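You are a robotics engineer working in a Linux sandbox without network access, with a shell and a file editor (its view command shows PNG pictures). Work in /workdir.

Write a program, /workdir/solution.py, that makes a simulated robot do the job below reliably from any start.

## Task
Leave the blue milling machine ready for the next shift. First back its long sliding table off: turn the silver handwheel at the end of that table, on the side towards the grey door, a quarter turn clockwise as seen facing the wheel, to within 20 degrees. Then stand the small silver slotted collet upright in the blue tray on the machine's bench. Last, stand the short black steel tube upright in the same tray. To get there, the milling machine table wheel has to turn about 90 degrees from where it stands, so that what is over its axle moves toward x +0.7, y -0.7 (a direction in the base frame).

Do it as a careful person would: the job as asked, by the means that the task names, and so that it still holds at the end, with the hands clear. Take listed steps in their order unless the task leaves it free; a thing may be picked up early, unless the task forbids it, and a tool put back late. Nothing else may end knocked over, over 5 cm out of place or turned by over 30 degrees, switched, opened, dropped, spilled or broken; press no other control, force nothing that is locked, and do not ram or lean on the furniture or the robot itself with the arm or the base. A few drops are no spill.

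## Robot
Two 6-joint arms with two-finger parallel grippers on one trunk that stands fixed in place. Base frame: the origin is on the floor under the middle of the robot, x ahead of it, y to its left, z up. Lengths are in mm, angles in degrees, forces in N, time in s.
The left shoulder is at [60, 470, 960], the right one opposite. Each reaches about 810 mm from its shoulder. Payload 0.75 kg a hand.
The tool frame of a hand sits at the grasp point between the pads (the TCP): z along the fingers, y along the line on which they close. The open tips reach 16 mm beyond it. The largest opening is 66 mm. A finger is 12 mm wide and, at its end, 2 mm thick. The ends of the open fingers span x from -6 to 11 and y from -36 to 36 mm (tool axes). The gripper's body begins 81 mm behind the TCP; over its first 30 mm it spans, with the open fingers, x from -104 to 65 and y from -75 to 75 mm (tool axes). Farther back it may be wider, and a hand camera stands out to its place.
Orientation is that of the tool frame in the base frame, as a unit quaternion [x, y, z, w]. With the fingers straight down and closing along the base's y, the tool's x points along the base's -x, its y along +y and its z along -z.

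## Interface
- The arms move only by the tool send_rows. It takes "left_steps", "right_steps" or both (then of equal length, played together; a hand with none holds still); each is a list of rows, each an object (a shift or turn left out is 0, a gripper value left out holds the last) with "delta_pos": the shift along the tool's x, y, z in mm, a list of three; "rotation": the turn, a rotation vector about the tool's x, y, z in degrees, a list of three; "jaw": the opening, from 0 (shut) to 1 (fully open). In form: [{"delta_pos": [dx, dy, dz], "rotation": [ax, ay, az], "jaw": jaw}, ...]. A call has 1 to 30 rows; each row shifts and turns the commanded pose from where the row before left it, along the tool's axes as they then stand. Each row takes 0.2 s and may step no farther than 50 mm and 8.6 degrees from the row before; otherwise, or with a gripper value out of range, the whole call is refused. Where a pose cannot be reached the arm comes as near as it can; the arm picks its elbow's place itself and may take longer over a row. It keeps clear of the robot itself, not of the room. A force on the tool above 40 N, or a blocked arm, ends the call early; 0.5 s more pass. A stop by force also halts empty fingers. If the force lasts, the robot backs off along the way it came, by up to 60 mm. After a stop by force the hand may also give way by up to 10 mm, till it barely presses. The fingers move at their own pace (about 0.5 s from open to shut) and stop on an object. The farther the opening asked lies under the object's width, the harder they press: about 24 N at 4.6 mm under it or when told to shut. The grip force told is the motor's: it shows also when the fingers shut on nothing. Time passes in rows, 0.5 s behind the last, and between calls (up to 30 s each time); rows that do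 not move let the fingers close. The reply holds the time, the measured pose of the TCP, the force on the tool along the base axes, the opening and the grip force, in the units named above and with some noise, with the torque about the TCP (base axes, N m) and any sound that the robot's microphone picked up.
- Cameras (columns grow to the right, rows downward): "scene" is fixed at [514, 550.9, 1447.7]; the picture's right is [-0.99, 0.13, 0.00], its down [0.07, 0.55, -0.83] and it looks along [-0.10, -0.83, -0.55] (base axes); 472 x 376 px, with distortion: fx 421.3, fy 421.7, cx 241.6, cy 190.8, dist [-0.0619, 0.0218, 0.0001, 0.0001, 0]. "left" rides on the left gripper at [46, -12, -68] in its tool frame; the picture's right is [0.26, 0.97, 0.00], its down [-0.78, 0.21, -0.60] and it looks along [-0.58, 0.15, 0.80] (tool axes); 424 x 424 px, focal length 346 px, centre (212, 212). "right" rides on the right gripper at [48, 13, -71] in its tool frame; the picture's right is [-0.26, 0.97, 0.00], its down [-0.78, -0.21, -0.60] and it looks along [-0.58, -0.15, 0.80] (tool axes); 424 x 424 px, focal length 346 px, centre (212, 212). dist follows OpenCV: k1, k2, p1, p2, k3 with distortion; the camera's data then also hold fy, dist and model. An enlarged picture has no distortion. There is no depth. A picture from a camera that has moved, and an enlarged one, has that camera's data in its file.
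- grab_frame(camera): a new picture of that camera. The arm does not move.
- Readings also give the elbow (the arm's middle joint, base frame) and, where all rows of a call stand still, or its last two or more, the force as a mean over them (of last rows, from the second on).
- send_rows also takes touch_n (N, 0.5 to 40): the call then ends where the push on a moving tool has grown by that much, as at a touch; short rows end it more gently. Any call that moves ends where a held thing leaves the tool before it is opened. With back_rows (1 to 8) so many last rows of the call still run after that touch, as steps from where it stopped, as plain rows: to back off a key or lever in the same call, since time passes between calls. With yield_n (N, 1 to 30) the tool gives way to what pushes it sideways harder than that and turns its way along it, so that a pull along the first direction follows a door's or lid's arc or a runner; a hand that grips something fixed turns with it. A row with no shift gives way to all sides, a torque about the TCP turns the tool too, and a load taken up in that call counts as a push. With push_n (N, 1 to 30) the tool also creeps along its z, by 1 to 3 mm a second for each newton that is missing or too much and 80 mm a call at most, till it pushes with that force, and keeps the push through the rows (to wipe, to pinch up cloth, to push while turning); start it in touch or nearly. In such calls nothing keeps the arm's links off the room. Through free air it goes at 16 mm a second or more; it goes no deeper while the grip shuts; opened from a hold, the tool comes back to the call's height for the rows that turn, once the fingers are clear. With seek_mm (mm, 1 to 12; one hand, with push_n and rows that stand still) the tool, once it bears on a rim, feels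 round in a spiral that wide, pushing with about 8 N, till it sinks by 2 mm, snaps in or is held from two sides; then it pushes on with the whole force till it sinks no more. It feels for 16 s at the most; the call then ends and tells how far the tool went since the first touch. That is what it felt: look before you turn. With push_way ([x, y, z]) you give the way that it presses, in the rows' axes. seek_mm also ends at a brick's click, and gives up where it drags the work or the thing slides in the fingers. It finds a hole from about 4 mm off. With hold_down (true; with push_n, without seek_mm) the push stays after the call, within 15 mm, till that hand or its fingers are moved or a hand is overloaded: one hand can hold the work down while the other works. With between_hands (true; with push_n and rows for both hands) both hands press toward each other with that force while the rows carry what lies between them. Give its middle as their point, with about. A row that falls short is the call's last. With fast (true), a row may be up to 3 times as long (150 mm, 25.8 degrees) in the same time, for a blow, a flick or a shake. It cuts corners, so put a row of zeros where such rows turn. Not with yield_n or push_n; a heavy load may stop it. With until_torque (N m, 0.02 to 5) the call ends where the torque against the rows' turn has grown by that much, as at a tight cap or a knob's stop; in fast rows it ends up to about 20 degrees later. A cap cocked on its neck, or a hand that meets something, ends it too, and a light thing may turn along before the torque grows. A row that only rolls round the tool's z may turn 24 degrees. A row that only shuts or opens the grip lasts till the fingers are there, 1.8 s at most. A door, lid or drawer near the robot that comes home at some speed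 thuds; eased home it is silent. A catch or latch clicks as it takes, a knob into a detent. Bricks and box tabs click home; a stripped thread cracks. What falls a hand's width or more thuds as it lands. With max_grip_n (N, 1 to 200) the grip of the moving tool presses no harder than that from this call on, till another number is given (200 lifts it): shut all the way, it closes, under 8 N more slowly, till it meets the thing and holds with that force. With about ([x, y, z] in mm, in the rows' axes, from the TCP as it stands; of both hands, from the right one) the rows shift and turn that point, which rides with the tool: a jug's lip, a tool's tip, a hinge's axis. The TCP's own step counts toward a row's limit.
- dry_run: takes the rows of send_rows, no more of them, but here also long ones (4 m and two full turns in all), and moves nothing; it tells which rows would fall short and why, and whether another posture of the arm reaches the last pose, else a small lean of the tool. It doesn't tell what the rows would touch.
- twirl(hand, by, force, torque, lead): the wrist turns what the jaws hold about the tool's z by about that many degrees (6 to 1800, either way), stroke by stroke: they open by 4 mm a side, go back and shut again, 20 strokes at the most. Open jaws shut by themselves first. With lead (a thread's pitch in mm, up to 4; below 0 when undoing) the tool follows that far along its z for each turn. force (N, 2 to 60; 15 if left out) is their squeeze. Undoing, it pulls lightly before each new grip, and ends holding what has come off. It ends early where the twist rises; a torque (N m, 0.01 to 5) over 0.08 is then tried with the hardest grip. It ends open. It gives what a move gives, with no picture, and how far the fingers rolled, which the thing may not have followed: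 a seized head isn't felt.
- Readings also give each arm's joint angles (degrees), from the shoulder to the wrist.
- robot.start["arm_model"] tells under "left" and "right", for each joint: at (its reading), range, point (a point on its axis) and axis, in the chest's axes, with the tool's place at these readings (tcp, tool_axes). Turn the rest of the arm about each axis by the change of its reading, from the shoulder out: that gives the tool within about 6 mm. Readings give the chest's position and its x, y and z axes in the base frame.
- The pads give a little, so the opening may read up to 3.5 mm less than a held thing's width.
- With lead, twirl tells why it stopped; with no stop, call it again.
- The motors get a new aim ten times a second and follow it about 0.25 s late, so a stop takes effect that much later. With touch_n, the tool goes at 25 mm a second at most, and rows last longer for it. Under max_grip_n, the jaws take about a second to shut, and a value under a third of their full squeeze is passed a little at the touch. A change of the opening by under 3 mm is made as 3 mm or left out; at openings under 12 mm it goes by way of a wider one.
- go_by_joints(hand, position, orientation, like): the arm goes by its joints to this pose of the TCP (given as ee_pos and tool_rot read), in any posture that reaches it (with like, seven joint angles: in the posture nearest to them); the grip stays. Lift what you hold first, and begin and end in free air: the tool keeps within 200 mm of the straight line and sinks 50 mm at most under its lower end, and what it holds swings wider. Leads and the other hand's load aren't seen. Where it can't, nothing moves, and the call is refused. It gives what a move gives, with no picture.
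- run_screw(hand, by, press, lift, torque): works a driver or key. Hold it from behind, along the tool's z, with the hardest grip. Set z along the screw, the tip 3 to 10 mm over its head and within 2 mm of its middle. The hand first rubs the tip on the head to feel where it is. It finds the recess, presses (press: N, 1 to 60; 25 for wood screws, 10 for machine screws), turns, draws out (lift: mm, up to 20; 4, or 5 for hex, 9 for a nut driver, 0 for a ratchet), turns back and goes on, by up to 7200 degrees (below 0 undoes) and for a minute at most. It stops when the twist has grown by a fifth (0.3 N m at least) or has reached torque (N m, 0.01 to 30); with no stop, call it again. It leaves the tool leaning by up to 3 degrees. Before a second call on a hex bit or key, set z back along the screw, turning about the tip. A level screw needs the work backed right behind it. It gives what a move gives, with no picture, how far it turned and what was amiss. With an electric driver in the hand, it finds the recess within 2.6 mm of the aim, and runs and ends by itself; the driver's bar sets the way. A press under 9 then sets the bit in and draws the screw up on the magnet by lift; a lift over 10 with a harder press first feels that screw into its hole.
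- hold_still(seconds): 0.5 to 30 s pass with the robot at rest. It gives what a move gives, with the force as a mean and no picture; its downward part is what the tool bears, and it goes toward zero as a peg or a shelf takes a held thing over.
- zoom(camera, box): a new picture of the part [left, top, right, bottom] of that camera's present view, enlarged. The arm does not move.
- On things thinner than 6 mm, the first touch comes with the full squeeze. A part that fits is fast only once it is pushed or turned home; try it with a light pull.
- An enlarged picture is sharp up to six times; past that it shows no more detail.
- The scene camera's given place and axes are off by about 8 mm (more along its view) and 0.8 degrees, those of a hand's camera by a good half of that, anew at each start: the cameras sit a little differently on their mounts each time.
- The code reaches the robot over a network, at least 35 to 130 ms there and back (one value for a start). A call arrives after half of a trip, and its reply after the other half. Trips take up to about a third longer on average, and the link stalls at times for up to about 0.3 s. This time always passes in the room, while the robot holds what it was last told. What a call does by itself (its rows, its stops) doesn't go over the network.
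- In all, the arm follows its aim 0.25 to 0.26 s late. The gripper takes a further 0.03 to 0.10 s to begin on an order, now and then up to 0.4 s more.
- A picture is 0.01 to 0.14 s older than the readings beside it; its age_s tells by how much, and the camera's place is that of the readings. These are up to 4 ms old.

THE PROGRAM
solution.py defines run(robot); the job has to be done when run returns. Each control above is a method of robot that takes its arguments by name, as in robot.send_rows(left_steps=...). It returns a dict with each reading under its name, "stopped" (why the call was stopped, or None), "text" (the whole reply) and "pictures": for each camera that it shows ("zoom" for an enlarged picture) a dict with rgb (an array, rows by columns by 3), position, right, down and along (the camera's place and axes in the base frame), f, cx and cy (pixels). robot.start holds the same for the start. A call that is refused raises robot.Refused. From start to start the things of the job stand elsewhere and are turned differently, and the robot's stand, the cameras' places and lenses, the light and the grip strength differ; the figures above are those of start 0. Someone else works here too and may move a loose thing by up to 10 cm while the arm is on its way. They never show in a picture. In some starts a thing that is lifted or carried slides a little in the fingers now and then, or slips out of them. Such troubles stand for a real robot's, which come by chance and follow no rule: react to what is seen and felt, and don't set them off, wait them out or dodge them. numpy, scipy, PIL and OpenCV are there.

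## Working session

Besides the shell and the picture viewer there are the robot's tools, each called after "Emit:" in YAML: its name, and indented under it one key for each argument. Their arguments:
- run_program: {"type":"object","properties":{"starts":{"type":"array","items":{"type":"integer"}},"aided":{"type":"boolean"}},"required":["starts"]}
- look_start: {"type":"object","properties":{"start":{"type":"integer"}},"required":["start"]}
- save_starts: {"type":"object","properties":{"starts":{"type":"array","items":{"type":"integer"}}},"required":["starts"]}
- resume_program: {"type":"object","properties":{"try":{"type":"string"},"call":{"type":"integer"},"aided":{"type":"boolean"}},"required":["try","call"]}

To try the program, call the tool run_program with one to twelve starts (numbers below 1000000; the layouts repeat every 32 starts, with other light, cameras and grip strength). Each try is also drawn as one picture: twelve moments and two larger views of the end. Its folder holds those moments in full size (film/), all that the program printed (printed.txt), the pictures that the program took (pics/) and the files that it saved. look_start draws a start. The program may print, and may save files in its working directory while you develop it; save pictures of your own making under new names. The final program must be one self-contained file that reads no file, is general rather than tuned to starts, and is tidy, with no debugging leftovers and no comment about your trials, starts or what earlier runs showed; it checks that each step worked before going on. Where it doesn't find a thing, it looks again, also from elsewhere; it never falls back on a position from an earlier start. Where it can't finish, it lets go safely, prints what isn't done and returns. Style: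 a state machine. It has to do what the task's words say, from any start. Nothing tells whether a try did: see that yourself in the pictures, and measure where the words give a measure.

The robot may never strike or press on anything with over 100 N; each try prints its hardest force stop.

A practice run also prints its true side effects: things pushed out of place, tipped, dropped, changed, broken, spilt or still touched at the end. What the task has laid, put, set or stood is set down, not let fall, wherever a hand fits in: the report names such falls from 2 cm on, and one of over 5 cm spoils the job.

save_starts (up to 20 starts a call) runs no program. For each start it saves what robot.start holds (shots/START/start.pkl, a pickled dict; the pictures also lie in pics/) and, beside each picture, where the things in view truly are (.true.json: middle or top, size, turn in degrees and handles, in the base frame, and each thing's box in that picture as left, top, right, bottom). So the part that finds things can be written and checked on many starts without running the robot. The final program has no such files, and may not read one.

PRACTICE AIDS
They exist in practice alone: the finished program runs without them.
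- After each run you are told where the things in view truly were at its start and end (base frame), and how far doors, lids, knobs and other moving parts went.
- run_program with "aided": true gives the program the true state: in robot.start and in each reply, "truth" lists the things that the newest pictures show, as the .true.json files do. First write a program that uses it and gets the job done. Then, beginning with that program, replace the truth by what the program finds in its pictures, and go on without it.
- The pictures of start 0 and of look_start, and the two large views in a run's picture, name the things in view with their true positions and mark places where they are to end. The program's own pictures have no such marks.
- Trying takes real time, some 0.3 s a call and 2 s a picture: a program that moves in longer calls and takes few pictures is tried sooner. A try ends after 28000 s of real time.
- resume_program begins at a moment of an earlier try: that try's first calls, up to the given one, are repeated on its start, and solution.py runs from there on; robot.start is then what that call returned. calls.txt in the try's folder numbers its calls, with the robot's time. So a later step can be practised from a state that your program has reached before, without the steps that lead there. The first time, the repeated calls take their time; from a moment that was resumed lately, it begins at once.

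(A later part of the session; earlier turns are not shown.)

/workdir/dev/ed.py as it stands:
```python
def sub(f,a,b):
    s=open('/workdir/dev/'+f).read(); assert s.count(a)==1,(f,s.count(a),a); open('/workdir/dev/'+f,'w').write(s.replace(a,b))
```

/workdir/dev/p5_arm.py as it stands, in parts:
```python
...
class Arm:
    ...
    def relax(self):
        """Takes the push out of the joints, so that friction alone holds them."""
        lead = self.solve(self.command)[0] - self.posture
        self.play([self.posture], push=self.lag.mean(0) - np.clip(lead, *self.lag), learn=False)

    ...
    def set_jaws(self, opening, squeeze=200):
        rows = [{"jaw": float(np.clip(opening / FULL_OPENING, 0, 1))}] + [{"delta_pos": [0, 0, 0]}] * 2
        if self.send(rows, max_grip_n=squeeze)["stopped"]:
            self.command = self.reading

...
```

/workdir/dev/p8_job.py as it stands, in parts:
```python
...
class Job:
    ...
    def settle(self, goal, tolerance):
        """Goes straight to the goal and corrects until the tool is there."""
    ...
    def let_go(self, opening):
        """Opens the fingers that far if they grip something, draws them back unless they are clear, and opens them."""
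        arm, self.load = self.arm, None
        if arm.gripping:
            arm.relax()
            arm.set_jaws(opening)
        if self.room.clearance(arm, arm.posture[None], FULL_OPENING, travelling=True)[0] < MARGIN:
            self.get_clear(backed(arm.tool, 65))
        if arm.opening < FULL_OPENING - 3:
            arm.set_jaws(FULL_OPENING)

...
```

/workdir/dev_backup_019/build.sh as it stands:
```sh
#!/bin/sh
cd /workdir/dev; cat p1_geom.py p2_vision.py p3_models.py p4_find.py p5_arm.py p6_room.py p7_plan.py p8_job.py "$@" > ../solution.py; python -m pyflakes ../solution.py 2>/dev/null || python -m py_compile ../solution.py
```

View /workdir/runs/027_start98/x.png

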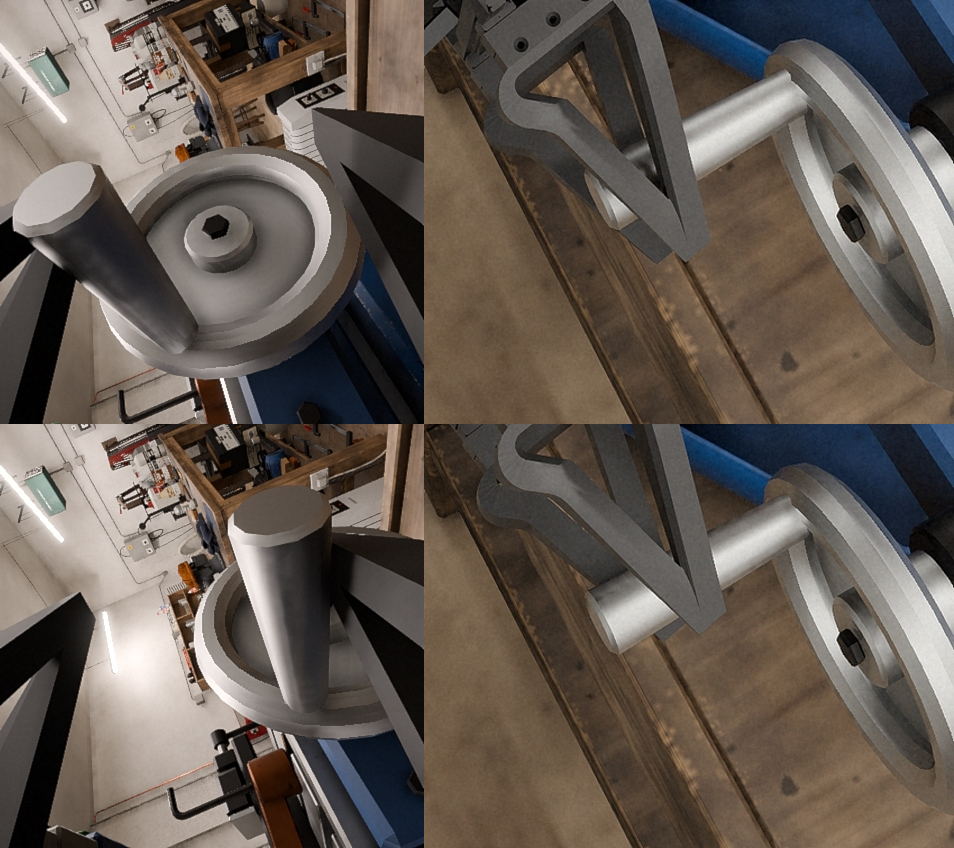

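```bash
cd /workdir/dev; python - <<'EOF'
from ed import sub
sub('p8_job.py','''            arm.relax()
            arm.set_jaws(opening)
''','''            arm.relax()
            centred = arm.tool
            arm.set_jaws(opening)
            self.settle(centred, 10)
''')
EOF
./build.sh log.py topple.py hookA.py; cat p1_geom.py p2_vision.py p4_find.py
```

```text
import enum
import functools
import itertools
from collections import Counter, namedtuple

import cv2
import numpy as np
from scipy.spatial import ConvexHull
from scipy.spatial.transform import Rotation

UP = np.array([0.0, 0.0, 1.0])


# ---------------------------------------------------------------- geometry

def unit(v):
    v = np.asarray(v, float)
    return v / (np.linalg.norm(v, axis=-1, keepdims=True) + 1e-12)


def turn(vector_deg):
    return Rotation.from_rotvec(vector_deg, degrees=True).as_matrix()


def turn_of(matrix):
    return Rotation.from_matrix(matrix).as_rotvec(degrees=True)


def pose(at=(0, 0, 0), axes=np.eye(3)):
    result = np.eye(4)
    result[:3, :3], result[:3, 3] = axes, at
    return result


def place(frame, points):
    return np.asarray(points, float) @ frame[:3, :3].T + frame[:3, 3]


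def poses(places, axes):
    result = np.tile(np.eye(4), (len(places), 1, 1))
    result[:, :3, :3], result[:, :3, 3] = axes, places
    return result


def carried(frames, points):
    """The points placed by each of the frames."""
    return np.einsum("nij,kj->nki", frames[:, :3, :3], points) + frames[:, None, :3, 3]


def inverse(frame):
    return pose(-frame[:3, 3] @ frame[:3, :3], frame[:3, :3].T)


def nudged(frame, shift=(0, 0, 0), spin=(0, 0, 0)):
    """The frame shifted, and turned about its own origin, along the outer axes."""
    return pose(frame[:3, 3] + shift, turn(spin) @ frame[:3, :3])


def aim(azimuth, pitch):
    """Axes whose z points straight down at pitch 0, and level toward the azimuth at pitch 90."""
    return turn([0, 0, azimuth]) @ turn([0, 180 - pitch, 0])


def heading(v):
    return np.degrees(np.arctan2(v[1], v[0]))


def angle_between(a, b):
    return np.degrees(np.arccos(np.clip(unit(a) @ unit(b), -1, 1)))


def gap(a, b):
    """The distance between the origins of two frames."""
    return np.linalg.norm(a[:3, 3] - b[:3, 3])


def circle(radius, z, count=32):
    a = np.linspace(0, 2 * np.pi, count, endpoint=False)
    return np.c_[radius * np.cos(a), radius * np.sin(a), np.full(count, float(z))]


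def rounded_rectangle(half_x, half_y, radius, z):
    a = np.radians([q * 90 + k * 22.5 for q in range(4) for k in range(5)])
    signs = np.repeat([[1, 1], [-1, 1], [-1, -1], [1, -1]], 5, axis=0)
    xy = signs * [half_x - radius, half_y - radius] + radius * np.c_[np.cos(a), np.sin(a)]
    return np.c_[xy, np.full(len(a), float(z))]


def block(xs, ys, zs, chamfer=0.0):
    corners = np.array(list(itertools.product(xs, ys, zs)), float)
    if not chamfer:
        return corners
    inward = np.sign(corners.mean(0) - corners) * chamfer
    return np.vstack([corners + inward * (1 - np.eye(3)[k]) for k in range(3)])


class Solid:
    """A convex body, given by its corners."""

    def __init__(self, *corners):
        self.corners = np.vstack(corners)
        self.planes = np.unique(ConvexHull(self.corners).equations.round(5), axis=0)

    def distance(self, points):
        """How far the points lie outside (never more than they truly do)."""
        return (points @ self.planes[:, :3].T + self.planes[:, 3]).max(-1)

    def hides(self, points, eye, skin=1.0):
        at_point = points @ self.planes[:, :3].T + self.planes[:, 3] + skin
        at_eye = self.planes[:, :3] @ eye + self.planes[:, 3] + skin
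        crossing = at_point / (at_point - at_eye + 1e-9)
        enter = np.where(at_point > 0, np.where(at_eye > 0, 2, crossing), 0).max(1)
        leave = np.where((at_point <= 0) & (at_eye > 0), crossing, 1).min(1)
        return enter < leave

    def outline(self, eye):
        """The closed chain of corners that bounds the body as seen from the eye."""
        rays = self.corners - eye
        plane = self.planes[np.argmax(self.planes[:, :3] @ eye + self.planes[:, 3]), :3]
        across = unit(np.cross(plane, [0.31, 0.53, 0.79]))
        flat = rays @ np.c_[across, np.cross(plane, across)] / np.maximum(-rays @ plane, 1e-3)[:, None]
        return self.corners[cv2.convexHull(flat.astype(np.float32), returnPoints=False).ravel()]


class Balls:
    """A body made of balls."""

    def __init__(self, centres, radii):
        self.centres, self.radii = centres, radii

    def hides(self, points, eye, skin=1.0):
        rays, offsets = points - eye, self.centres - eye
        share = np.clip(rays @ offsets.T / (rays ** 2).sum(1)[:, None], 0, 1)
        return (np.linalg.norm(offsets - share[..., None] * rays[:, None], axis=-1) < self.radii - skin).any(1)


# ---------------------------------------------------------------- pictures and edge models

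DARK, BRIGHT, BLUE, ANY = range(4)      # what the inner side of an edge looks like
DIRECTIONS = 16

Edges = namedtuple("Edges", "points tangents outward kinds")
Fit = namedtuple("Fit", "pose camera score share")


def chain(corners, kind, spacing, inside, closed=True):
    """Evenly spaced edge samples along a chain of corners; `inside` is a point on its inner side."""
    corners = np.asarray(corners, float)
    if closed:
        corners = np.vstack([corners, corners[:1]])
    steps = np.diff(corners, axis=0)
    ends = np.cumsum(np.linalg.norm(steps, axis=1))
    count = max(int(round(ends[-1] / spacing)), 2)
    along = (np.arange(count) + 0.5) * ends[-1] / count
    k = np.searchsorted(ends, along)
    tangents = unit(steps[k])
    points = corners[k + 1] - tangents * (ends[k] - along)[:, None]
    return Edges(points, tangents, unit(points - inside), np.full(count, kind))


def contour(solid, kind, spacing, eye):
    return chain(solid.outline(eye), kind, spacing, solid.corners.mean(0))


def joined(parts):
    return Edges(*(np.concatenate(field) for field in zip(*parts)))


def only(edges, keep):
    return Edges(*(field[keep] for field in edges))


def together(*parts):
    """One model made of (model, frame) pairs."""
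    def model(eye):
        found = [(part(place(inverse(frame), eye)), frame) for part, frame in parts]
        return joined([Edges(place(frame, edges.points), edges.tangents @ frame[:3, :3].T,
                             edges.outward @ frame[:3, :3].T, edges.kinds) for edges, frame in found])
    return model


def in_sight(edges, solids, eye):
    for solid in solids:
        edges = only(edges, ~solid.hides(edges.points, eye))
    return edges


class View:
    """A picture with its camera, able to find and fit edge models.

    A model is a function from the eye's place in the thing's frame to the edges seen from there.
    Screens are (frame, solids) pairs that may stand between the camera and a thing; `robot` holds the robot's own.
    A hand's camera is uncertain about the `tool` that carries it.
    """

    def __init__(self, picture, camera=None, robot=(), tool=None):
        self.camera = given_camera(picture) if camera is None else camera
        self.robot, self.screens = list(robot), list(robot)
        self.pivot = (self.camera if tool is None else tool)[:3, 3]
        self.f, self.centre = picture["f"], np.array([picture["cx"] - 0.5, picture["cy"] - 0.5])
        self.rgb = picture["rgb"]
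        if picture.get("dist") is not None:
            lens = np.array([[self.f, 0, self.centre[0]], [0, self.f, self.centre[1]], [0, 0, 1]])
            real = lens.copy()
            real[1, 1] = picture.get("fy", self.f)
            self.rgb = cv2.undistort(self.rgb, real, np.array(picture["dist"], float), None, lens)
        self.size = np.array(self.rgb.shape[1::-1])
        smooth = cv2.GaussianBlur(self.rgb.astype(np.float32), (0, 0), 0.8)
        self.light = np.log(smooth.mean(2) + 15)
        self.blue = (smooth[..., 2] - smooth[..., 0]) / (smooth.sum(2) + 40)
        self.slopes = np.dstack([cv2.Sobel(layer, cv2.CV_32F, dx, 1 - dx, scale=gain / 8)
                                 for layer, gain in ((self.light, 1), (self.blue, 2)) for dx in (1, 0)])
        self.maps = {}

    def behind(self, screens):
        self.screens = self.robot + list(screens)
        return self

    def move_to(self, camera):
        """Takes the camera, and the hand that it sees, to where it was found to be."""
        change = camera @ inverse(self.camera)
        self.camera, self.pivot = camera, place(change, self.pivot)
        self.robot = [(change @ frame, solids) for frame, solids in self.robot]

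    def pixels(self, points, camera=None):
        local = place(inverse(self.camera if camera is None else camera), points)
        return self.centre + self.f * local[..., :2] / np.maximum(local[..., 2:], 1.0)

    def ray(self, pixel):
        return self.camera[:3, :3] @ np.r_[(pixel - self.centre) / self.f, 1]

    def scale(self, point):
        """Pixels to the mm at the point."""
        return self.f / max((point - self.camera[:3, 3]) @ self.camera[:3, 2], 20.0)

    def shifted(self, frame, shift):
        """The frame moved across the view so that its image moves by the shift."""
        return nudged(frame, self.camera[:3, :2] @ shift / self.scale(frame[:3, 3]))

    def shows(self, pixels, margin=3):
        return ((pixels >= margin) & (pixels < self.size - 1 - margin)).all(-1)

    def project(self, model, frame, camera):
        """The model's edges that the picture can show: points, pixels, normals, kinds and their share."""
        eye = camera[:3, 3]
        edges = model(place(inverse(frame), eye))
        points = place(frame, edges.points)
        pixels = self.pixels(points, camera)
        along = unit(self.pixels(points + edges.tangents @ frame[:3, :3].T * 0.2, camera) - pixels)
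        out = self.pixels(points + edges.outward @ frame[:3, :3].T * 0.2, camera) - pixels
        normals = np.c_[along[:, 1], -along[:, 0]]
        normals *= np.where((normals * out).sum(1) < 0, -1, 1)[:, None]
        keep = self.shows(pixels) & ((points - eye) @ camera[:3, 2] > 20)
        for where, solids in self.screens:
            local = inverse(where)
            for solid in solids:
                keep[keep] = ~solid.hides(place(local, points[keep]), place(local, eye), skin=0)
        return points[keep], pixels[keep], normals[keep], edges.kinds[keep], keep.sum() / max(len(keep), 1)

    @staticmethod
    def response(slopes, normals, kinds):
        """The slope across an edge, in the sense that its kind expects, and how well its direction agrees."""
        light = slopes[..., 0] * normals[..., 0] + slopes[..., 1] * normals[..., 1]
        blue = slopes[..., 2] * normals[..., 0] + slopes[..., 3] * normals[..., 1]
        across = np.choose(kinds, [light, -light, -blue, np.hypot(light, blue)])
        light, blue = np.hypot(slopes[..., 0], slopes[..., 1]), np.hypot(slopes[..., 2], slopes[..., 3])
        whole = np.choose(kinds, [light, light, blue, np.hypot(light, blue)])
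        across = np.maximum(across, 0)
        return across, (across / (whole + 1e-6)) ** 6 * across / (across + 0.025)

    def evidence(self, kind, direction, pad):
        key = kind, direction % (DIRECTIONS // 2 if kind == ANY else DIRECTIONS), pad
        if key not in self.maps:
            a = direction * 2 * np.pi / DIRECTIONS
            agreement = self.response(self.slopes, np.float32([np.cos(a), np.sin(a)]), kind)[1]
            spread = cv2.dilate(agreement, np.ones((3, 3), np.uint8))
            self.maps[key] = np.pad(cv2.blur(spread, (3, 3)), pad)
        return self.maps[key]

    def scan(self, model, frame, reach, least_share=0.3):
        """Slides the model's image by up to `reach` pixels; gives the best score and its shift."""
        _, pixels, normals, kinds, share = self.project(model, frame, self.camera)
        if share < least_share or len(pixels) < 12:
            return 0.0, np.zeros(2)
        pad = 128
        reach = int(min(reach, pad))
        directions = np.round(np.arctan2(normals[:, 1], normals[:, 0]) * DIRECTIONS / (2 * np.pi)).astype(int)
        total = np.zeros((2 * reach + 1,) * 2, np.float32)
        for (u, v), kind, direction in zip(np.round(pixels).astype(int) + pad - reach, kinds, directions):
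            total += self.evidence(kind, direction, pad)[v:v + 2 * reach + 1, u:u + 2 * reach + 1]
        _, best, _, at = cv2.minMaxLoc(total)
        return best / len(pixels) * share ** 0.25, np.array(at, float) - reach

    def fit(self, model, frame, thing_sd, camera_sd=(0,) * 6, toward=None, reaches=(6, 4, 3, 3, 2, 2)):
        """Moves the thing and the camera, within their (mm, degree) uncertainties, onto the picture's edges.

        The thing's turns count about its own axes. It first makes the thing look as it would in the frame `toward`.
        """
        sd = np.r_[thing_sd, camera_sd].astype(float)
        state, camera, current, quality = np.zeros(12), self.camera, frame, np.zeros(0)
        for reach in (() if toward is None else (0, 0)) + tuple(reaches):
            points, pixels, normals, kinds, share = self.project(model, current, camera)
            if len(points) < 10:
                return Fit(frame, self.camera, 0.0, 0.0)
            if reach:
                gaps, quality = self.nearest_edges(pixels, normals, kinds, reach)
            else:
                wanted = self.pixels(place(toward @ inverse(current), points))
                gaps, quality = ((wanted - pixels) * normals).sum(1), np.ones(len(points))
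            local = place(inverse(camera), points)
            pull = np.c_[normals, -(normals * local[:, :2]).sum(1) / local[:, 2]] * self.f / local[:, 2:]
            pull = pull @ camera[:3, :3].T
            jacobian = np.c_[pull, np.radians(np.cross(points - current[:3, 3], pull)) @ frame[:3, :3],
                             -pull, -np.radians(np.cross(points - self.pivot, pull))] * sd
            step, tolerance = np.zeros(12), max(reach / 3, 0.7) if reach else 1.5
            for k in range(5):
                miss = (gaps - jacobian @ step) / tolerance * (k > 0 and reach > 0)
                weights = quality / (1 + miss ** 2 / 2) ** 2 / tolerance ** 2 * min(1, 40 / len(points))
                step = np.linalg.solve(jacobian.T @ (jacobian * weights[:, None]) + np.eye(12),
                                       jacobian.T @ (gaps * weights) - state)
            state += step
            change = state * sd
            current = nudged(frame, change[:3], frame[:3, :3] @ change[3:6])
            camera = pose(self.pivot + change[6:9], turn(change[9:])) @ pose(-self.pivot) @ self.camera
        agreement = quality * (np.abs(gaps - jacobian @ step) < 1.5)
        return Fit(current, camera, float(agreement.mean()), share)

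    def nearest_edges(self, pixels, normals, kinds, reach):
        offsets = np.arange(-reach - 0.5, reach + 0.75, 0.5)
        spots = (pixels[:, None] + offsets[:, None] * normals[:, None]).astype(np.float32)
        slopes = cv2.remap(self.slopes, spots[..., 0], spots[..., 1], cv2.INTER_LINEAR)
        across, agreement = self.response(slopes, normals[:, None], kinds[:, None])
        before, middle, after = across[:, :-2], across[:, 1:-1], across[:, 2:]
        merit = agreement[:, 1:-1] * ((middle >= before) & (middle > after))
        k = np.argmax(merit * (1 - 0.4 * (offsets[1:-1] / reach) ** 2), axis=1)
        i = np.arange(len(k))
        bend = np.minimum(before[i, k] - 2 * middle[i, k] + after[i, k], -1e-6)
        between = np.clip((before[i, k] - after[i, k]) / (2 * bend), -1, 1)
        return offsets[k + 1] + 0.5 * between, merit[i, k]


def given_camera(picture):
    axes = np.c_[picture["right"], picture["down"], picture["along"]]
    return pose(picture["position"], Rotation.from_matrix(axes).as_matrix())


# ---------------------------------------------------------------- finding things in a picture

SCENE_CAMERA_SD = (8, 8, 8, 0.8, 0.8, 0.8)
HAND_CAMERA_SD = (4, 4, 4, 2, 2, 2)
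NO_FIT = Fit(None, None, 0.0, 0.0)
AT_HUB = pose(HUB[:3, 3])


def slid(view, frame, shift):
    """The frame moved level so that its origin's image moves by the shift."""
    eye, ray = view.camera[:3, 3], view.ray(view.pixels(frame[:3, 3]) + shift)
    if abs(ray[2]) < 0.1:
        return frame
    return pose(eye + ray * (frame[2, 3] - eye[2]) / ray[2], frame[:3, :3])


def best_apart(scored, count, distance, angle=360.0):
    """The best of (score, frame) pairs, leaving out those that repeat a better one."""
    chosen = []
    for score, frame in sorted(scored, key=lambda pair: -pair[0]):
        if score > 0 and all(np.linalg.norm(frame[:3, 3] - other[:3, 3]) > distance
                             or np.linalg.norm(turn_of(frame[:3, :3].T @ other[:3, :3])) > angle for other in chosen):
            chosen.append(frame)
            if len(chosen) == count:
                break
    return chosen


def best_fit(fits, least_share=0.0):
    return max((fit for fit in fits if fit.share >= least_share), key=lambda fit: fit.score, default=NO_FIT)


def track(view, model, frames, reach, thing_sd, camera_sd=(0,) * 6, least_share=0.3):
    """The best fit of a thing that is within `reach` mm of where the frames, which differ in spin, have it."""
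    origin = frames[0][:3, 3]
    ray = origin - view.camera[:3, 3]
    count = int(reach / np.linalg.norm(ray) / 0.035 + 0.5)
    scored = []
    for frame, k in itertools.product(frames, range(-count, count + 1)):
        guess = nudged(frame, ray * 0.035 * k)
        score, shift = view.scan(model, guess, reach * view.scale(origin), least_share)
        scored.append((score, view.shifted(guess, shift)))
    return best_fit([view.fit(model, pose(origin, found[:3, :3]), thing_sd, camera_sd, found, (9, 6, 4, 3, 3, 2, 2))
                     for found in best_apart(scored, 4, 3, 10)], least_share)


def search(view, model, guesses, reach, thing_sd, keep=6, angle=360.0, least_share=0.45):
    """Scans within `reach` mm of each guess, fits the most promising and gives the best fit."""
    scored = []
    for guess in guesses:
        if view.shows(view.pixels(guess[:3, 3]), -reach * view.scale(guess[:3, 3])):
            score, shift = view.scan(model, guess, reach * view.scale(guess[:3, 3]), least_share)
            scored.append((score, slid(view, guess, shift)))
    fits = []
    for frame in best_apart(scored, keep, 8, angle):
        _, shift = view.scan(model, frame, 8, least_share)
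        fits.append(view.fit(model, frame, thing_sd, toward=view.shifted(frame, shift)))
    return best_fit(fits, least_share)


def find_mill(view, shoulders, camera_sd):
    """The mill's pose, searched wherever an arm could reach both its wheel and its bench."""
    scored = []
    for x, y in itertools.product(range(200, 1100, 80), range(-1000, 1001, 80)):
        hub = np.array([x, y, HUB[2, 3]])
        if not view.shows(view.pixels(hub), -20) or min(np.linalg.norm(hub - s) for s in shoulders) > 950:
            continue
        for yaw in range(0, 360, 10):
            mill = pose((x, y, 0), turn([0, 0, yaw]))
            if min(np.linalg.norm(place(mill, (-350, 60, BENCH_Z)) - s) for s in shoulders) < 800 \
                    and place(mill, (-100, 400, 0))[0] > 300:
                score, shift = view.scan(table_end_edges, mill, 50 * view.scale(hub))
                scored.append((score, slid(view, mill @ AT_HUB, shift) @ inverse(AT_HUB)))
    rescored = []
    for mill in best_apart(scored, 16, 30, 12):
        for yaw in range(-8, 9, 2):
            guess = nudged(mill, spin=(0, 0, yaw))
            score, shift = view.scan(mill_edges, guess, 10, 0.15)
            rescored.append((score, slid(view, guess @ AT_HUB, shift) @ inverse(AT_HUB)))
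    fits = [view.fit(mill_edges, mill, (30, 30, 0, 0, 0, 3), camera_sd, reaches=(8, 6, 5, 4, 3, 3, 2, 2))
            for mill in best_apart(rescored, 6, 10, 1.5)]
    return best_fit(fits)


def crank_angle(mill, wheel):
    return heading((inverse(mill @ HUB) @ wheel)[:3, 0])


def find_wheel(view, mill, angles, reach):
    """The fit of the wheel within `reach` mm of where the mill has it, with its crank near one of the angles."""
    thing_sd = (reach / 4, reach / 4, 0, 0, 0, 8)
    rim = track(view, rim_edges, [mill @ HUB], reach, thing_sd, HAND_CAMERA_SD)
    if rim is NO_FIT:
        return NO_FIT
    hub, scored = place(view.camera @ inverse(rim.camera), rim.pose[:3, 3]), []
    for angle, tilt, yaw in itertools.product(angles, (-4, 0, 4), (-4, 0, 4)):
        guess = pose(hub, mill[:3, :3] @ turn([tilt, 0, yaw]) @ wheel_frame(angle)[:3, :3])
        score, shift = view.scan(wheel_edges, guess, 6)
        scored.append((score, view.shifted(guess, shift)))
    return best_fit(view.fit(wheel_edges, mill @ wheel_frame(crank_angle(mill, found)), thing_sd, HAND_CAMERA_SD, found)
                    for found in best_apart(scored, 10, 5, 7))


def bench_spots(step):
    """Places on the free top of the bench's end, in the mill's frame."""
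    (x0, x1), (y0, y1) = BENCH_END
    spots = np.array(list(itertools.product(np.arange(x0 + step / 2, x1, step),
                                            np.arange(y0 + step / 2, y1, step), [BENCH_Z])))
    return spots[np.minimum(FOOT.distance(spots + UP * 20), BASE.distance(spots + UP * 20)) > -step / 2]


def find_tray(view, mill):
    guesses = [mill @ pose(spot, turn([0, 0, yaw])) for spot in bench_spots(70) if spot[1] < 160
               for yaw in range(0, 180, 6)]
    return search(view, tray_edges, guesses, 45, (15, 15, 1, 0.5, 0.5, 5), angle=4, least_share=0.3)


def spun(thing, frame):
    return [frame @ pose(axes=turn([0, 0, spin])) for spin in thing.spins]


def standing(thing, foot, end=0):
    return pose(foot + UP * thing.height / 2, turn([end, 0, 0]))


def lying(thing, foot, azimuth):
    """The thing on its side, with its top toward the azimuth."""
    return pose(foot + UP * thing.body.corners[:, 0].max(), aim(azimuth, 90))


def on_its_side(frame):
    return abs(frame[2, 2]) < 0.9


def find_thing(view, thing, feet, enough):
    """The best fit of the thing near one of the feet's places: upright or, if that scores too little, fallen."""
    guesses = [frame for foot in feet for frame in spun(thing, standing(thing, foot))]
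    upright = search(view, thing.edges, guesses, 45, (10, 10, 2, 1, 1, 10), angle=10)
    if upright.score >= enough or view.scale(feet[0]) < 0.8:
        return upright
    guesses = [lying(thing, foot, azimuth) for foot in feet for azimuth in range(0, 360 // len(thing.ends), 15)]
    guesses += [standing(thing, foot, 180) for foot in feet if 180 not in thing.ends]
    rough = search(view, thing.edges, guesses, 45, (10, 10, 2, 4, 4, 8), keep=12, angle=20, least_share=0.75)
    if rough.pose is None:
        return upright
    either_way = [spun(thing, rough.pose @ pose(axes=turn([end, 0, 0]))) for end in (0, 180)]
    return best_fit([upright] + [track(view, thing.edges, frames, 3, (5, 5, 2, 4, 4, 4), least_share=0.75)
                                 for frames in either_way])
```

Emit:
run_program:
  starts: [119,120,121,122]
  aided: true

```text
start 119: the program ran to its end; ended at 348 s after 187 calls; force stops 7, the hardest at 46 N; side effects: none; picture: runs/028_start119/film.png
truly, at the start (base frame, mm): milling machine table wheel middle [807.0, -152.0, 1046.0], turned to -0.0 degrees (shut -7200.0, open 7200.0); collet middle [359.0, -168.0, 867.0], turned 27.0 degrees; out tray top [601.0, -104.0, 855.0], turned 116.0 degrees; steel spacer middle [369.0, -30.0, 880.0], turned -124.0 degrees; dispatch tray middle [601.0, -104.0, 871.0], turned 116.0 degrees
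truly, at the end (base frame, mm): milling machine table wheel middle [806.0, -153.0, 1052.0], turned to 89.2 degrees (shut -7200.0, open 7200.0); collet middle [639.0, -122.0, 872.0], turned 28.0 degrees; out tray top [601.0, -104.0, 855.0], turned 116.0 degrees; steel spacer middle [596.0, -82.0, 885.0], turned -154.0 degrees; chip brush middle [357.0, 550.0, 854.0], turned -86.0 degrees
truly, parts that move: milling machine table wheel turns from -7200 (shut) to 7200 (open) degrees: -0 at the start, -0.2 to 89.2 on the way, 89.2 at the end; milling machine cross wheel turns from -2400 (shut) to 4800 (open) degrees: -0 at the start, -0.1 to -0 on the way, -0.1 at the end; milling machine table slides from -60 (shut) to 60 (open) mm: -0 at the start, -0 to 0.7 on the way, 0.7 at the end; milling machine vice jaw slides from -1 (shut) to 46 (open) mm: -0 at the start, -0 to -0 on the way, 0 at the end; mill drawer unit chucks drawer slides from 0 (shut) to 257 (open) mm: 0 at the start, 0 to 0 on the way, 0 at the end; mill drawer unit parallels drawer slides from 0 (shut) to 257 (open) mm: 0 at the start, 0 to 0 on the way, 0 at the end; milling machine saddle slides from -20 (shut) to 40 (open) mm: -0 at the start, -0 to -0 on the way, -0 at the end
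  stop: 45.5 stopped in row 4 (right hand): the force on the tool passed its limit  [ 26.  24.  22. -46.  30. -40.]
  stop: 47.0 stopped in row 5 (right hand): the force on the tool passed its limit  [ 26.  24.  22. -48.  31. -39.]
  stop: 48.7 stopped in row 5 (right hand): the force on the tool passed its limit  [ 26.  24.  22. -50.  32. -37.]
  stop: 50.3 stopped in row 5 (right hand): the force on the tool passed its limit  [ 27.  24.  22. -51.  32. -36.]
  stop: 52.3 stopped in row 5 (right hand): the force on the tool passed its limit  [ 27.  24.  22. -52.  34. -35.]
GRASP: the collet is not where it was
hook: dropped collet
CARRY: the collet has left the fingers
hook: dropped tube
CARRY: the tube has left the fingers
  stop: 301.9 stopped in row 2 (right hand): the force on the tool passed its limit  [41. 52. 94. 72. 44. 72.]
  stop: 303.9 stopped in row 2 (right hand): the force on the tool passed its limit  [41. 52. 94. 72. 45. 72.]
Done: the wheel is turned by 89 degrees, and the collet and the tube stand in the tray.
end: setbacks 3 cpu 58 {'tube': array([596., -76., 884.]), 'collet': array([ 642., -112.,  872.])}

start 120: the program ran to its end; ended at 373 s after 212 calls; force stops 2, the hardest at 40 N; side effects: bush tipped; picture: runs/028_start120/film.png
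truly, at the start (base frame, mm): milling machine table wheel middle [807.0, -152.0, 1046.0], turned to -0.0 degrees (shut -7200.0, open 7200.0); collet middle [315.0, -100.0, 867.0], turned 85.0 degrees; out tray top [597.0, -105.0, 855.0], turned -99.0 degrees; steel spacer middle [364.0, -54.0, 880.0], turned -37.0 degrees; dispatch tray middle [597.0, -105.0, 871.0], turned -99.0 degrees
truly, at the end (base frame, mm): milling machine table wheel middle [806.0, -153.0, 1053.0], turned to 90.6 degrees (shut -7200.0, open 7200.0); collet middle [548.0, -176.0, 873.0], turned 69.0 degrees; out tray top [589.0, -117.0, 855.0], turned -98.0 degrees; steel spacer middle [591.0, -139.0, 885.0], turned 50.0 degrees
truly, parts that move: milling machine table wheel turns from -7200 (shut) to 7200 (open) degrees: -0 at the start, -0 to 90.6 on the way, 90.6 at the end; milling machine cross wheel turns from -2400 (shut) to 4800 (open) degrees: -0 at the start, -0 to -0 on the way, -0 at the end; milling machine table slides from -60 (shut) to 60 (open) mm: 0.4 at the start, 0.4 to 0.4 on the way, 0.4 at the end; mill drawer unit chucks drawer slides from 0 (shut) to 257 (open) mm: 0 at the start, 0 to 0 on the way, 0 at the end; mill drawer unit parallels drawer slides from 0 (shut) to 257 (open) mm: 0 at the start, 0 to 0 on the way, 0 at the end
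GRASP: the collet is not where it was
hook: dropped collet
CARRY: the collet has left the fingers
SET_DOWN: the right hand stays 20 mm from its aim
SET_DOWN: the right hand stays 21 mm from its aim
  stop: 222.5 stopped in row 4 (right hand): the force on the tool passed its limit  [  21.   38.   86.   95.   74. -142.]
  stop: 225.4 stopped in row 4 (right hand): the force on the tool passed its limit  [  21.   38.   86.   95.   73. -142.]
SET_DOWN: the right hand stays 21 mm from its aim
hook: dropped tube
CARRY: the tube has left the fingers
Done: the wheel is turned by 92 degrees, and the collet and the tube stand in the tray.
end: setbacks 6 cpu 73 {'tube': array([ 592., -140.,  884.]), 'collet': array([ 551., -174.,  872.])}

start 121: the program ran to its end; ended at 233 s after 129 calls; force stops 0; side effects: collet tipped; picture: runs/028_start121/film.png
truly, at the start (base frame, mm): milling machine table wheel middle [757.0, -152.0, 1046.0], turned to -0.0 degrees (shut -7200.0, open 7200.0); collet middle [273.0, -78.0, 867.0], turned 150.0 degrees; out tray top [578.0, -145.0, 855.0], turned 175.0 degrees; steel spacer middle [319.0, -30.0, 880.0], turned 0.0 degrees; dispatch tray middle [578.0, -145.0, 871.0], turned 175.0 degrees
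truly, at the end (base frame, mm): milling machine table wheel middle [757.0, -152.0, 1053.0], turned to 92.6 degrees (shut -7200.0, open 7200.0); collet middle [295.0, -74.0, 861.0], turned 127.0 degrees; out tray top [578.0, -145.0, 855.0], turned 175.0 degrees; steel spacer middle [319.0, -30.0, 880.0], turned 0.0 degrees
truly, parts that move: milling machine table wheel turns from -7200 (shut) to 7200 (open) degrees: -0 at the start, -0.6 to 92.6 on the way, 92.6 at the end; mill drawer unit chucks drawer slides from 0 (shut) to 257 (open) mm: 0 at the start, 0 to 0 on the way, 0 at the end; milling machine table slides from -60 (shut) to 60 (open) mm: -0 at the start, -0 to 0.8 on the way, 0.8 at the end; milling machine vice jaw slides from -1 (shut) to 46 (open) mm: 0 at the start, 0 to 0 on the way, 0 at the end; mill drawer unit parallels drawer slides from 0 (shut) to 257 (open) mm: 0 at the start, 0 to 0 on the way, 0 at the end
READ_WHEEL: the crank is not where it was
hook: dropped collet
CARRY: the collet has left the fingers
CARRY: the collet cannot be set down from this grip
CARRY: the collet cannot be set down from this grip
CARRY: the collet cannot be set down from this grip
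CARRY: the collet cannot be set down from this grip
CARRY: the collet cannot be set down from this grip
CARRY: the collet cannot be set down from this grip
CARRY: the collet cannot be set down from this grip
CARRY: the collet cannot be set down from this grip
CARRY: the collet cannot be set down from this grip
CARRY: the collet cannot be set down from this grip
CARRY: the collet cannot be set down from this grip
CARRY: the collet cannot be set down from this grip
Not done: stand the collet in the tray; stand the tube in the tray; see that both stand.
end: setbacks 14 cpu 65 {'tube': array([308., -30., 880.]), 'collet': array([282., -82., 942.])}

start 122: the program ran to its end; ended at 532 s after 296 calls; force stops 13, the hardest at 50 N; side effects: none; picture: runs/028_start122/film.png
truly, at the start (base frame, mm): milling machine table wheel middle [757.0, -202.0, 1046.0], turned to -0.0 degrees (shut -7200.0, open 7200.0); collet middle [376.0, -154.0, 867.0], turned -23.0 degrees; out tray top [552.0, -164.0, 855.0], turned 45.0 degrees; steel spacer middle [317.0, -105.0, 880.0], turned 162.0 degrees; aluminium block middle [420.0, 530.0, 870.0], turned -80.0 degrees; aluminium block middle [480.0, 440.0, 870.0], turned -10.0 degrees; swarf curl middle [467.0, 520.0, 854.0], turned -7.0 degrees; steel block middle [530.0, 560.0, 870.0], turned -85.0 degrees; swarf curl middle [640.0, 440.0, 855.0], turned -15.0 degrees; dispatch tray middle [552.0, -164.0, 871.0], turned 45.0 degrees; swarf curl middle [736.0, 488.0, 855.0], turned -20.0 degrees
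truly, at the end (base frame, mm): milling machine table wheel middle [757.0, -203.0, 1053.0], turned to 92.9 degrees (shut -7200.0, open 7200.0); collet middle [533.0, -189.0, 872.0], turned -1.0 degrees; out tray top [552.0, -170.0, 855.0], turned 46.0 degrees; steel spacer middle [568.0, -140.0, 885.0], turned 156.0 degrees; chip brush middle [307.0, 500.0, 854.0], turned -86.0 degrees; aluminium block middle [420.0, 530.0, 870.0], turned -80.0 degrees; aluminium block middle [480.0, 440.0, 870.0], turned -10.0 degrees; steel block middle [530.0, 560.0, 870.0], turned -85.0 degrees; dispatch tray middle [552.0, -170.0, 871.0], turned 46.0 degrees; swarf curl middle [640.0, 440.0, 855.0], turned -15.0 degrees
truly, parts that move: milling machine table wheel turns from -7200 (shut) to 7200 (open) degrees: -0 at the start, -1.4 to 93 on the way, 92.9 at the end; milling machine cross wheel turns from -2400 (shut) to 4800 (open) degrees: -0 at the start, -0 to -0 on the way, -0 at the end; milling machine table slides from -60 (shut) to 60 (open) mm: -0 at the start, -0 to 0.8 on the way, 0.8 at the end; milling machine vice jaw slides from -1 (shut) to 46 (open) mm: -0 at the start, -0 to -0 on the way, -0 at the end; milling machine saddle slides from -20 (shut) to 40 (open) mm: -0 at the start, -0 to -0 on the way, -0 at the end
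READ_WHEEL: the crank is not where it was
hook: dropped collet
CARRY: the collet has left the fingers
  stop: 146.9 stopped in row 2 (right hand): the force on the tool passed its limit  [ 51.  28.  39. -14. 106. -20.]
GRASP: the right hand stays 12 mm from its aim
GRASP: the right hand stays 10 mm from its aim
GRASP: the right hand stays 13 mm from its aim
  stop: 273.9 stopped in row 2 (right hand): the force on the tool passed its limit  [25. 45. 84. 91. 29. 67.]
  stop: 275.8 stopped in row 2 (right hand): the force on the tool passed its limit  [25. 45. 83. 90. 30. 67.]
  stop: 277.6 stopped in row 5 (right hand): the force on the tool passed its limit  [25. 45. 83. 93. 28. 65.]
  stop: 279.4 stopped in row 7 (right hand): the force on the tool passed its limit  [25. 45. 83. 94. 28. 64.]
  stop: 281.1 stopped in row 6 (right hand): the force on the tool passed its limit  [25. 45. 84. 96. 28. 62.]
  stop: 283.4 stopped in row 9 (right hand): the force on the tool passed its limit  [25. 44. 83. 97. 28. 60.]
  stop: 285.6 stopped in row 8 (right hand): the force on the tool passed its limit  [25. 44. 84. 99. 28. 58.]
  stop: 287.4 stopped in row 7 (right hand): the force on the tool passed its limit  [25. 43. 83. 99. 29. 58.]
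  stop: 289.6 stopped in row 9 (right hand): the force on the tool passed its limit  [ 24.  43.  83. 100.  29.  56.]
SET_DOWN: the collet does not come to rest
CHECK: the collet does not stand in the tray
hook: dropped tube
CARRY: the tube has left the fingers
  stop: 435.9 stopped in row 3 (right hand): the force on the tool passed its limit  [33. 41. 67. 18. 95. 16.]
  stop: 437.4 stopped in row 3 (right hand): the force on the tool passed its limit  [33. 41. 67. 18. 95. 16.]
GRASP: the right hand stays 12 mm from its aim
  stop: 479.9 stopped in row 2 (right hand): the force on the tool passed its limit  [  36.   38.   62.   15.  104. -157.]
Done: the wheel is turned by 95 degrees, and the collet and the tube stand in the tray.
end: setbacks 9 cpu 110 {'tube': array([ 564., -139.,  884.]), 'collet': array([ 530., -182.,  872.])}
```

```bash
cd /workdir/runs/028_start121; grep -v '^      t' log.txt | awk '/^CARRY/{c++} c>=1' | cut -c1-210 | head -60
```

```text
CARRY cpu 30 err [7.  0.9 2.8] [ 0.4 -0.2  0.5]
    #29 track collet_edges 0.66/0.71 at [277.  -83.4 902.4] moved [ 0.3  0.2 -0.2] [3.1 0.9 1.1] hand [ 0.  0. -0.] [0. 0. 0.]
  SETBACK the collet cannot be set down from this grip
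RECOVER cpu 30 err [7.  0.9 2.8] [ 0.4 -0.2  0.5]
SURVEY cpu 30 err [7.  0.9 2.8] [ 0.4 -0.2  0.5]
    #30 search tray_edges 0.70/1.00 (array([ 568.6, -143.3,  849.7]), array([-0.,  0.,  1.]))
CARRY cpu 33 err [7.  0.9 2.8] [ 0.4 -0.2  0.5]
    #31 track collet_edges 0.65/0.72 at [282.2 -82.7 933.9] moved [ 0.5 -0.  -0.4] [ 1.9 -0.   1.2] hand [ 0.  0. -0.] [0. 0. 0.]
  SETBACK the collet cannot be set down from this grip
RECOVER cpu 33 err [7.  0.9 2.8] [ 0.4 -0.2  0.5]
SURVEY cpu 33 err [7.  0.9 2.8] [ 0.4 -0.2  0.5]
    #32 search tray_edges 0.71/1.00 (array([ 568.6, -143.3,  849.7]), array([-0.,  0.,  1.]))
CARRY cpu 36 err [7.  0.9 2.8] [ 0.4 -0.2  0.5]
    #33 track collet_edges 0.65/0.72 at [282.2 -82.4 935.1] moved [ 0.5 -0.  -0.4] [ 2.  -0.   1.1] hand [ 0.  0. -0.] [0. 0. 0.]
  SETBACK the collet cannot be set down from this grip
RECOVER cpu 36 err [7.  0.9 2.8] [ 0.4 -0.2  0.5]
SURVEY cpu 36 err [7.  0.9 2.8] [ 0.4 -0.2  0.5]
    #34 search tray_edges 0.70/1.00 (array([ 568.6, -143.2,  849.7]), array([-0.,  0.,  1.]))
CARRY cpu 39 err [7.  0.9 2.8] [ 0.4 -0.2  0.5]
    #35 track collet_edges 0.63/0.72 at [282.2 -82.1 936.3] moved [ 0.5 -0.  -0.4] [ 2.  -0.   1.1] hand [ 0.  0. -0.] [0. 0. 0.]
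  SETBACK the collet cannot be set down from this grip
RECOVER cpu 39 err [7.  0.9 2.8] [ 0.4 -0.2  0.5]
SURVEY cpu 39 err [7.  0.9 2.8] [ 0.4 -0.2  0.5]
    #36 search tray_edges 0.71/1.00 (array([ 568.6, -143.2,  849.7]), array([-0.,  0.,  1.]))
CARRY cpu 42 err [7.  0.9 2.8] [ 0.4 -0.2  0.5]
    #37 track collet_edges 0.63/0.72 at [282.4 -81.9 937.1] moved [ 0.6 -0.1 -0.5] [ 1.8 -0.2  1. ] hand [ 0.  0. -0.] [0. 0. 0.]
  SETBACK the collet cannot be set down from this grip
RECOVER cpu 42 err [7.  0.9 2.8] [ 0.4 -0.2  0.5]
SURVEY cpu 42 err [7.  0.9 2.8] [ 0.4 -0.2  0.5]
    #38 search tray_edges 0.71/1.00 (array([ 568.6, -143.3,  849.7]), array([-0.,  0.,  1.]))
CARRY cpu 45 err [7.  0.9 2.8] [ 0.4 -0.2  0.5]
    #39 track collet_edges 0.63/0.72 at [282.3 -81.8 938. ] moved [ 0.6 -0.1 -0.4] [ 1.8 -0.2  0.9] hand [ 0.  0. -0.] [0. 0. 0.]
  SETBACK the collet cannot be set down from this grip
RECOVER cpu 45 err [7.  0.9 2.8] [ 0.4 -0.2  0.5]
SURVEY cpu 45 err [7.  0.9 2.8] [ 0.4 -0.2  0.5]
    #40 search tray_edges 0.71/1.00 (array([ 568.6, -143.3,  849.7]), array([-0.,  0.,  1.]))
CARRY cpu 48 err [7.  0.9 2.8] [ 0.4 -0.2  0.5]
    #41 track collet_edges 0.62/0.72 at [282.3 -81.7 938.7] moved [ 0.6 -0.1 -0.4] [ 1.9 -0.2  1. ] hand [ 0.  0. -0.] [0. 0. 0.]
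  SETBACK the collet cannot be set down from this grip
RECOVER cpu 49 err [7.  0.9 2.8] [ 0.4 -0.2  0.5]
SURVEY cpu 49 err [7.  0.9 2.8] [ 0.4 -0.2  0.5]
    #42 search tray_edges 0.71/1.00 (array([ 568.6, -143.2,  849.7]), array([-0.,  0.,  1.]))
CARRY cpu 51 err [7.  0.9 2.8] [ 0.4 -0.2  0.5]
    #43 track collet_edges 0.63/0.72 at [282.4 -81.6 939.6] moved [ 0.5 -0.  -0.4] [ 1.9 -0.1  1. ] hand [ 0.  0. -0.] [0. 0. 0.]
  SETBACK the collet cannot be set down from this grip
RECOVER cpu 52 err [7.  0.9 2.8] [ 0.4 -0.2  0.5]
SURVEY cpu 52 err [7.  0.9 2.8] [ 0.4 -0.2  0.5]
    #44 search tray_edges 0.71/1.00 (array([ 568.6, -143.2,  849.7]), array([-0.,  0.,  1.]))
CARRY cpu 55 err [7.  0.9 2.8] [ 0.4 -0.2  0.5]
    #45 track collet_edges 0.65/0.71 at [282.  -81.4 940.7] moved [0.  0.2 0.2] [3.3 0.8 1.4] hand [ 0.  0. -0.] [0. 0. 0.]
  SETBACK the collet cannot be set down from this grip
RECOVER cpu 55 err [7.  0.9 2.8] [ 0.4 -0.2  0.5]
SURVEY cpu 55 err [7.  0.9 2.8] [ 0.4 -0.2  0.5]
    #46 search tray_edges 0.71/1.00 (array([ 568.6, -143.3,  849.7]), array([-0.,  0.,  1.]))
CARRY cpu 58 err [7.  0.9 2.8] [ 0.4 -0.2  0.5]
    #47 track collet_edges 0.62/0.72 at [282.4 -81.6 940.5] moved [ 0.5 -0.  -0.4] [ 1.9 -0.2  1. ] hand [ 0.  0. -0.] [0. 0. 0.]
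  SETBACK the collet cannot be set down from this grip
RECOVER cpu 58 err [7.  0.9 2.8] [ 0.4 -0.2  0.5]
SURVEY cpu 58 err [7.  0.9 2.8] [ 0.4 -0.2  0.5]
    #48 search tray_edges 0.71/1.00 (array([ 568.6, -143.2,  849.7]), array([-0.,  0.,  1.]))
```

```bash
cd /workdir/runs/028_start120; grep -v '^      t' log.txt | awk '/tube_edges/ || /^[A-Z]/ || /SETBACK/ || /plan/' | tail -48 | cut -c1-200
```

```text
  SETBACK the right hand stays 21 mm from its aim
RECOVER cpu 46 err [-5.4 -2.  -3. ] [-0.9  0.2  2. ]
SURVEY cpu 46 err [-5.4 -2.  -3. ] [-0.9  0.2  2. ]
CARRY cpu 49 err [-5.4 -2.  -3. ] [-0.9  0.2  2. ]
SET_DOWN cpu 49 err [-5.4 -2.  -3. ] [-0.9  0.2  2. ]
RELEASE cpu 51 err [ 9.7 -0.6  2.6] [-1.8  1.2  1.5]
CHECK cpu 51 err [ 9.7 -0.6  2.6] [-1.8  1.2  1.5]
SURVEY cpu 51 err [-0.5  0.3  8.7] [-3.3 -3.1  3.8]
    #72 search tube_edges 0.70/1.00 (array([336.4, -86.8, 879.8]), array([ 0., -0.,  1.]))
PLAN cpu 56 err [-0.5  0.3  8.7] [-3.3 -3.1  3.8]
  plan 0.9 right lean 25 [[ 59.6  62.6  90.8 -17.8  44.5  33.3]] [[32.  45.7 62.1 -5.3 51.8  1.5]]
APPROACH cpu 56 err [-0.5  0.3  8.7] [-3.3 -3.1  3.8]
    #74 track tube_edges 0.85/1.00 at [358.3 -62.6 880. ] moved [21.8 24.4  0. ] [0.  0.  0.2] hand [-4.3 -4.8  8.3] [-4.2  1.5 -0.3]
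GRASP cpu 57 err [ 6.3 -0.4  0.7] [-1.4  1.   3.9]
    #75 track tube_edges 0.81/0.93 at [357.9 -61.2 880. ] moved [-0.4  1.4  0. ] [ 0.   0.  -0.7] hand [ 0.3 -1.1  3.4] [-0.6  0.2 -0. ]
    #76 track tube_edges 0.80/1.00 at [358.1 -61.2 880. ] moved [0.2 0.1 0. ] [0.  0.  1.5] hand [-0.6 -0.2  0.8] [-0.1  0.1 -0.2]
    #77 track tube_edges 0.74/1.00 at [358.4 -61.  880. ] moved [0.3 0.1 0. ] [0.  0.  3.9] hand [-1.2 -0.5  0.8] [ 0.2 -0.4 -0.4]
RECOVER cpu 58 err [ 6.3 -1.2 -4.6] [-0.8  1.2  4.3]
SURVEY cpu 58 err [ 6.3 -1.2 -4.6] [-0.8  1.2  4.3]
    #80 search tube_edges 0.31/0.92 (array([ 549.3, -193.8,  880.2]), array([-0., -0.,  1.]))
    #82 search tube_edges 0.25/0.91 (array([ 550.1, -195.8,  880.1]), array([0., 0., 1.]))
    #83 search tube_edges 0.36/1.00 (array([ 423.5, -158.5,  865.4]), array([-0.,  1., -0.]))
    #84 track tube_edges 0.36/1.00 at [ 423.6 -158.7  865.7] moved [ 0.1 -0.1  0.3] [-0.3 -0.4  0.2] hand [ 0.  0. -0.] [0. 0. 0.]
    #85 track tube_edges 0.36/1.00 at [ 423.6 -158.7  865.7] moved [ 0.2 -0.1  0.3] [-0.2 -0.5  0.2] hand [ 0.  0. -0.] [0. 0. 0.]
    #86 search tube_edges 0.32/1.00 (array([ 271.4, -130.2,  880.1]), array([0., 0., 1.]))
    #87 search tube_edges 0.80/1.00 (array([371. , -56.8, 865.5]), array([0.8, 0.6, 0. ]))
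    #88 track tube_edges 0.80/1.00 at [371.5 -57.2 866.2] moved [ 0.5 -0.4  0.7] [-0.2  0.9  0.1] hand [ 0.  0. -0.] [0. 0. 0.]
    #89 track tube_edges 0.80/1.00 at [371.5 -57.2 866.2] moved [ 0.5 -0.4  0.7] [-0.2  0.9  0.1] hand [ 0.  0. -0.] [0. 0. 0.]
PLAN cpu 64 err [ 6.3 -1.2 -4.6] [-0.8  1.2  4.3]
  plan 25.4 right lean 60 [[  61.5   55.2  111.4 -135.4   29.9  -28. ]] [[32.3 41.3 58.9 -2.9 41.3 -0.1]]
APPROACH cpu 68 err [ 6.3 -1.2 -4.6] [-0.8  1.2  4.3]
    #90 track tube_edges 0.78/1.00 at [369.3 -53.1 865.2] moved [-1.5  3.6  0. ] [ 2.   0.9 -1.3] hand [ 0.2 -0.4 -0.7] [-0.4 -0.1  0.3]
GRASP cpu 68 err [ 6.2 -1.6 -3.9] [-0.3  1.2  4. ]
    #91 track tube_edges 0.59/1.00 at [372.4 -48.9 865.2] moved [3.1 4.1 0. ] [-0.1  1.5  0.2] hand [-1.  -1.3 -5.9] [-1.2  1.4 -0.2]
    #92 track tube_edges 0.57/1.00 at [372.5 -48.8 865.2] moved [0.1 0.1 0. ] [-0.4 -1.1  0.1] hand [-0.3 -0.4 -0.6] [-0.1  0.3 -0.1]
    #93 track tube_edges 0.59/1.00 at [372.7 -48.7 865.2] moved [0.2 0.1 0. ] [-0.   0.2 -0.1] hand [-0.8 -0.3  0.2] [ 0.  -0.1  0. ]
CARRY cpu 69 err [-0.8 -1.9 -3.2] [-0.4 -1.   3.9]
    #94 track tube_edges 0.61/0.92 at [372.7 -51.1 903.8] moved [ 0.6 -0.2 -0.4] [-1.2 -1.2  0.2] hand [0. 0. 0.] [0. 0. 0.]
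SET_DOWN cpu 70 err [-0.8 -1.9 -3.2] [-0.4 -1.   3.9]
    #97 track tube_edges 0.66/0.92 at [ 582.7 -140.9  943.7] moved [ 1.   0.7 -0.5] [-0.3 -1.3  1.4] hand [-0.  0. -0.] [0. 0. 0.]
    #99 track tube_edges 0.74/0.93 at [ 587.  -141.3  912.3] moved [ 0.1  0.1 -0.1] [ 0.1  0.2 -0.1] hand [-0.  0. -0.] [0. 0. 0.]
    #101 track tube_edges 0.60/0.91 at [ 587.2 -142.7  890.7] moved [-0.9 -0.1  0. ] [-0.2  0.8 -0.7] hand [-0.  0. -0.] [0. 0. 0.]
RELEASE cpu 71 err [ 0.7 -1.  -2.7] [-0.9 -0.3  4.8]
    #103 track tube_edges 0.60/0.91 at [ 588.4 -140.9  886.7] moved [-0.8 -0.2  0.1] [-0.3  0.7 -0.1] hand [-0.  0. -0.] [0. 0. 0.]
CHECK cpu 72 err [ 0.7 -1.  -2.7] [-0.9 -0.3  4.8]
    #107 track tube_edges 0.70/1.00 at [ 591.5 -139.9  884.5] moved [0.9 0.9 0. ] [-0.   0.   1.5] hand [-0.7 -0.7  0.2] [ 0.3  0.6 -0.3]
WITHDRAW cpu 73 err [ 2.  -0.6  2.2] [-1.2 -1.1  4.1]
REPORT cpu 73 err [ 2.  -0.6  2.2] [-1.2 -1.1  4.1]
```

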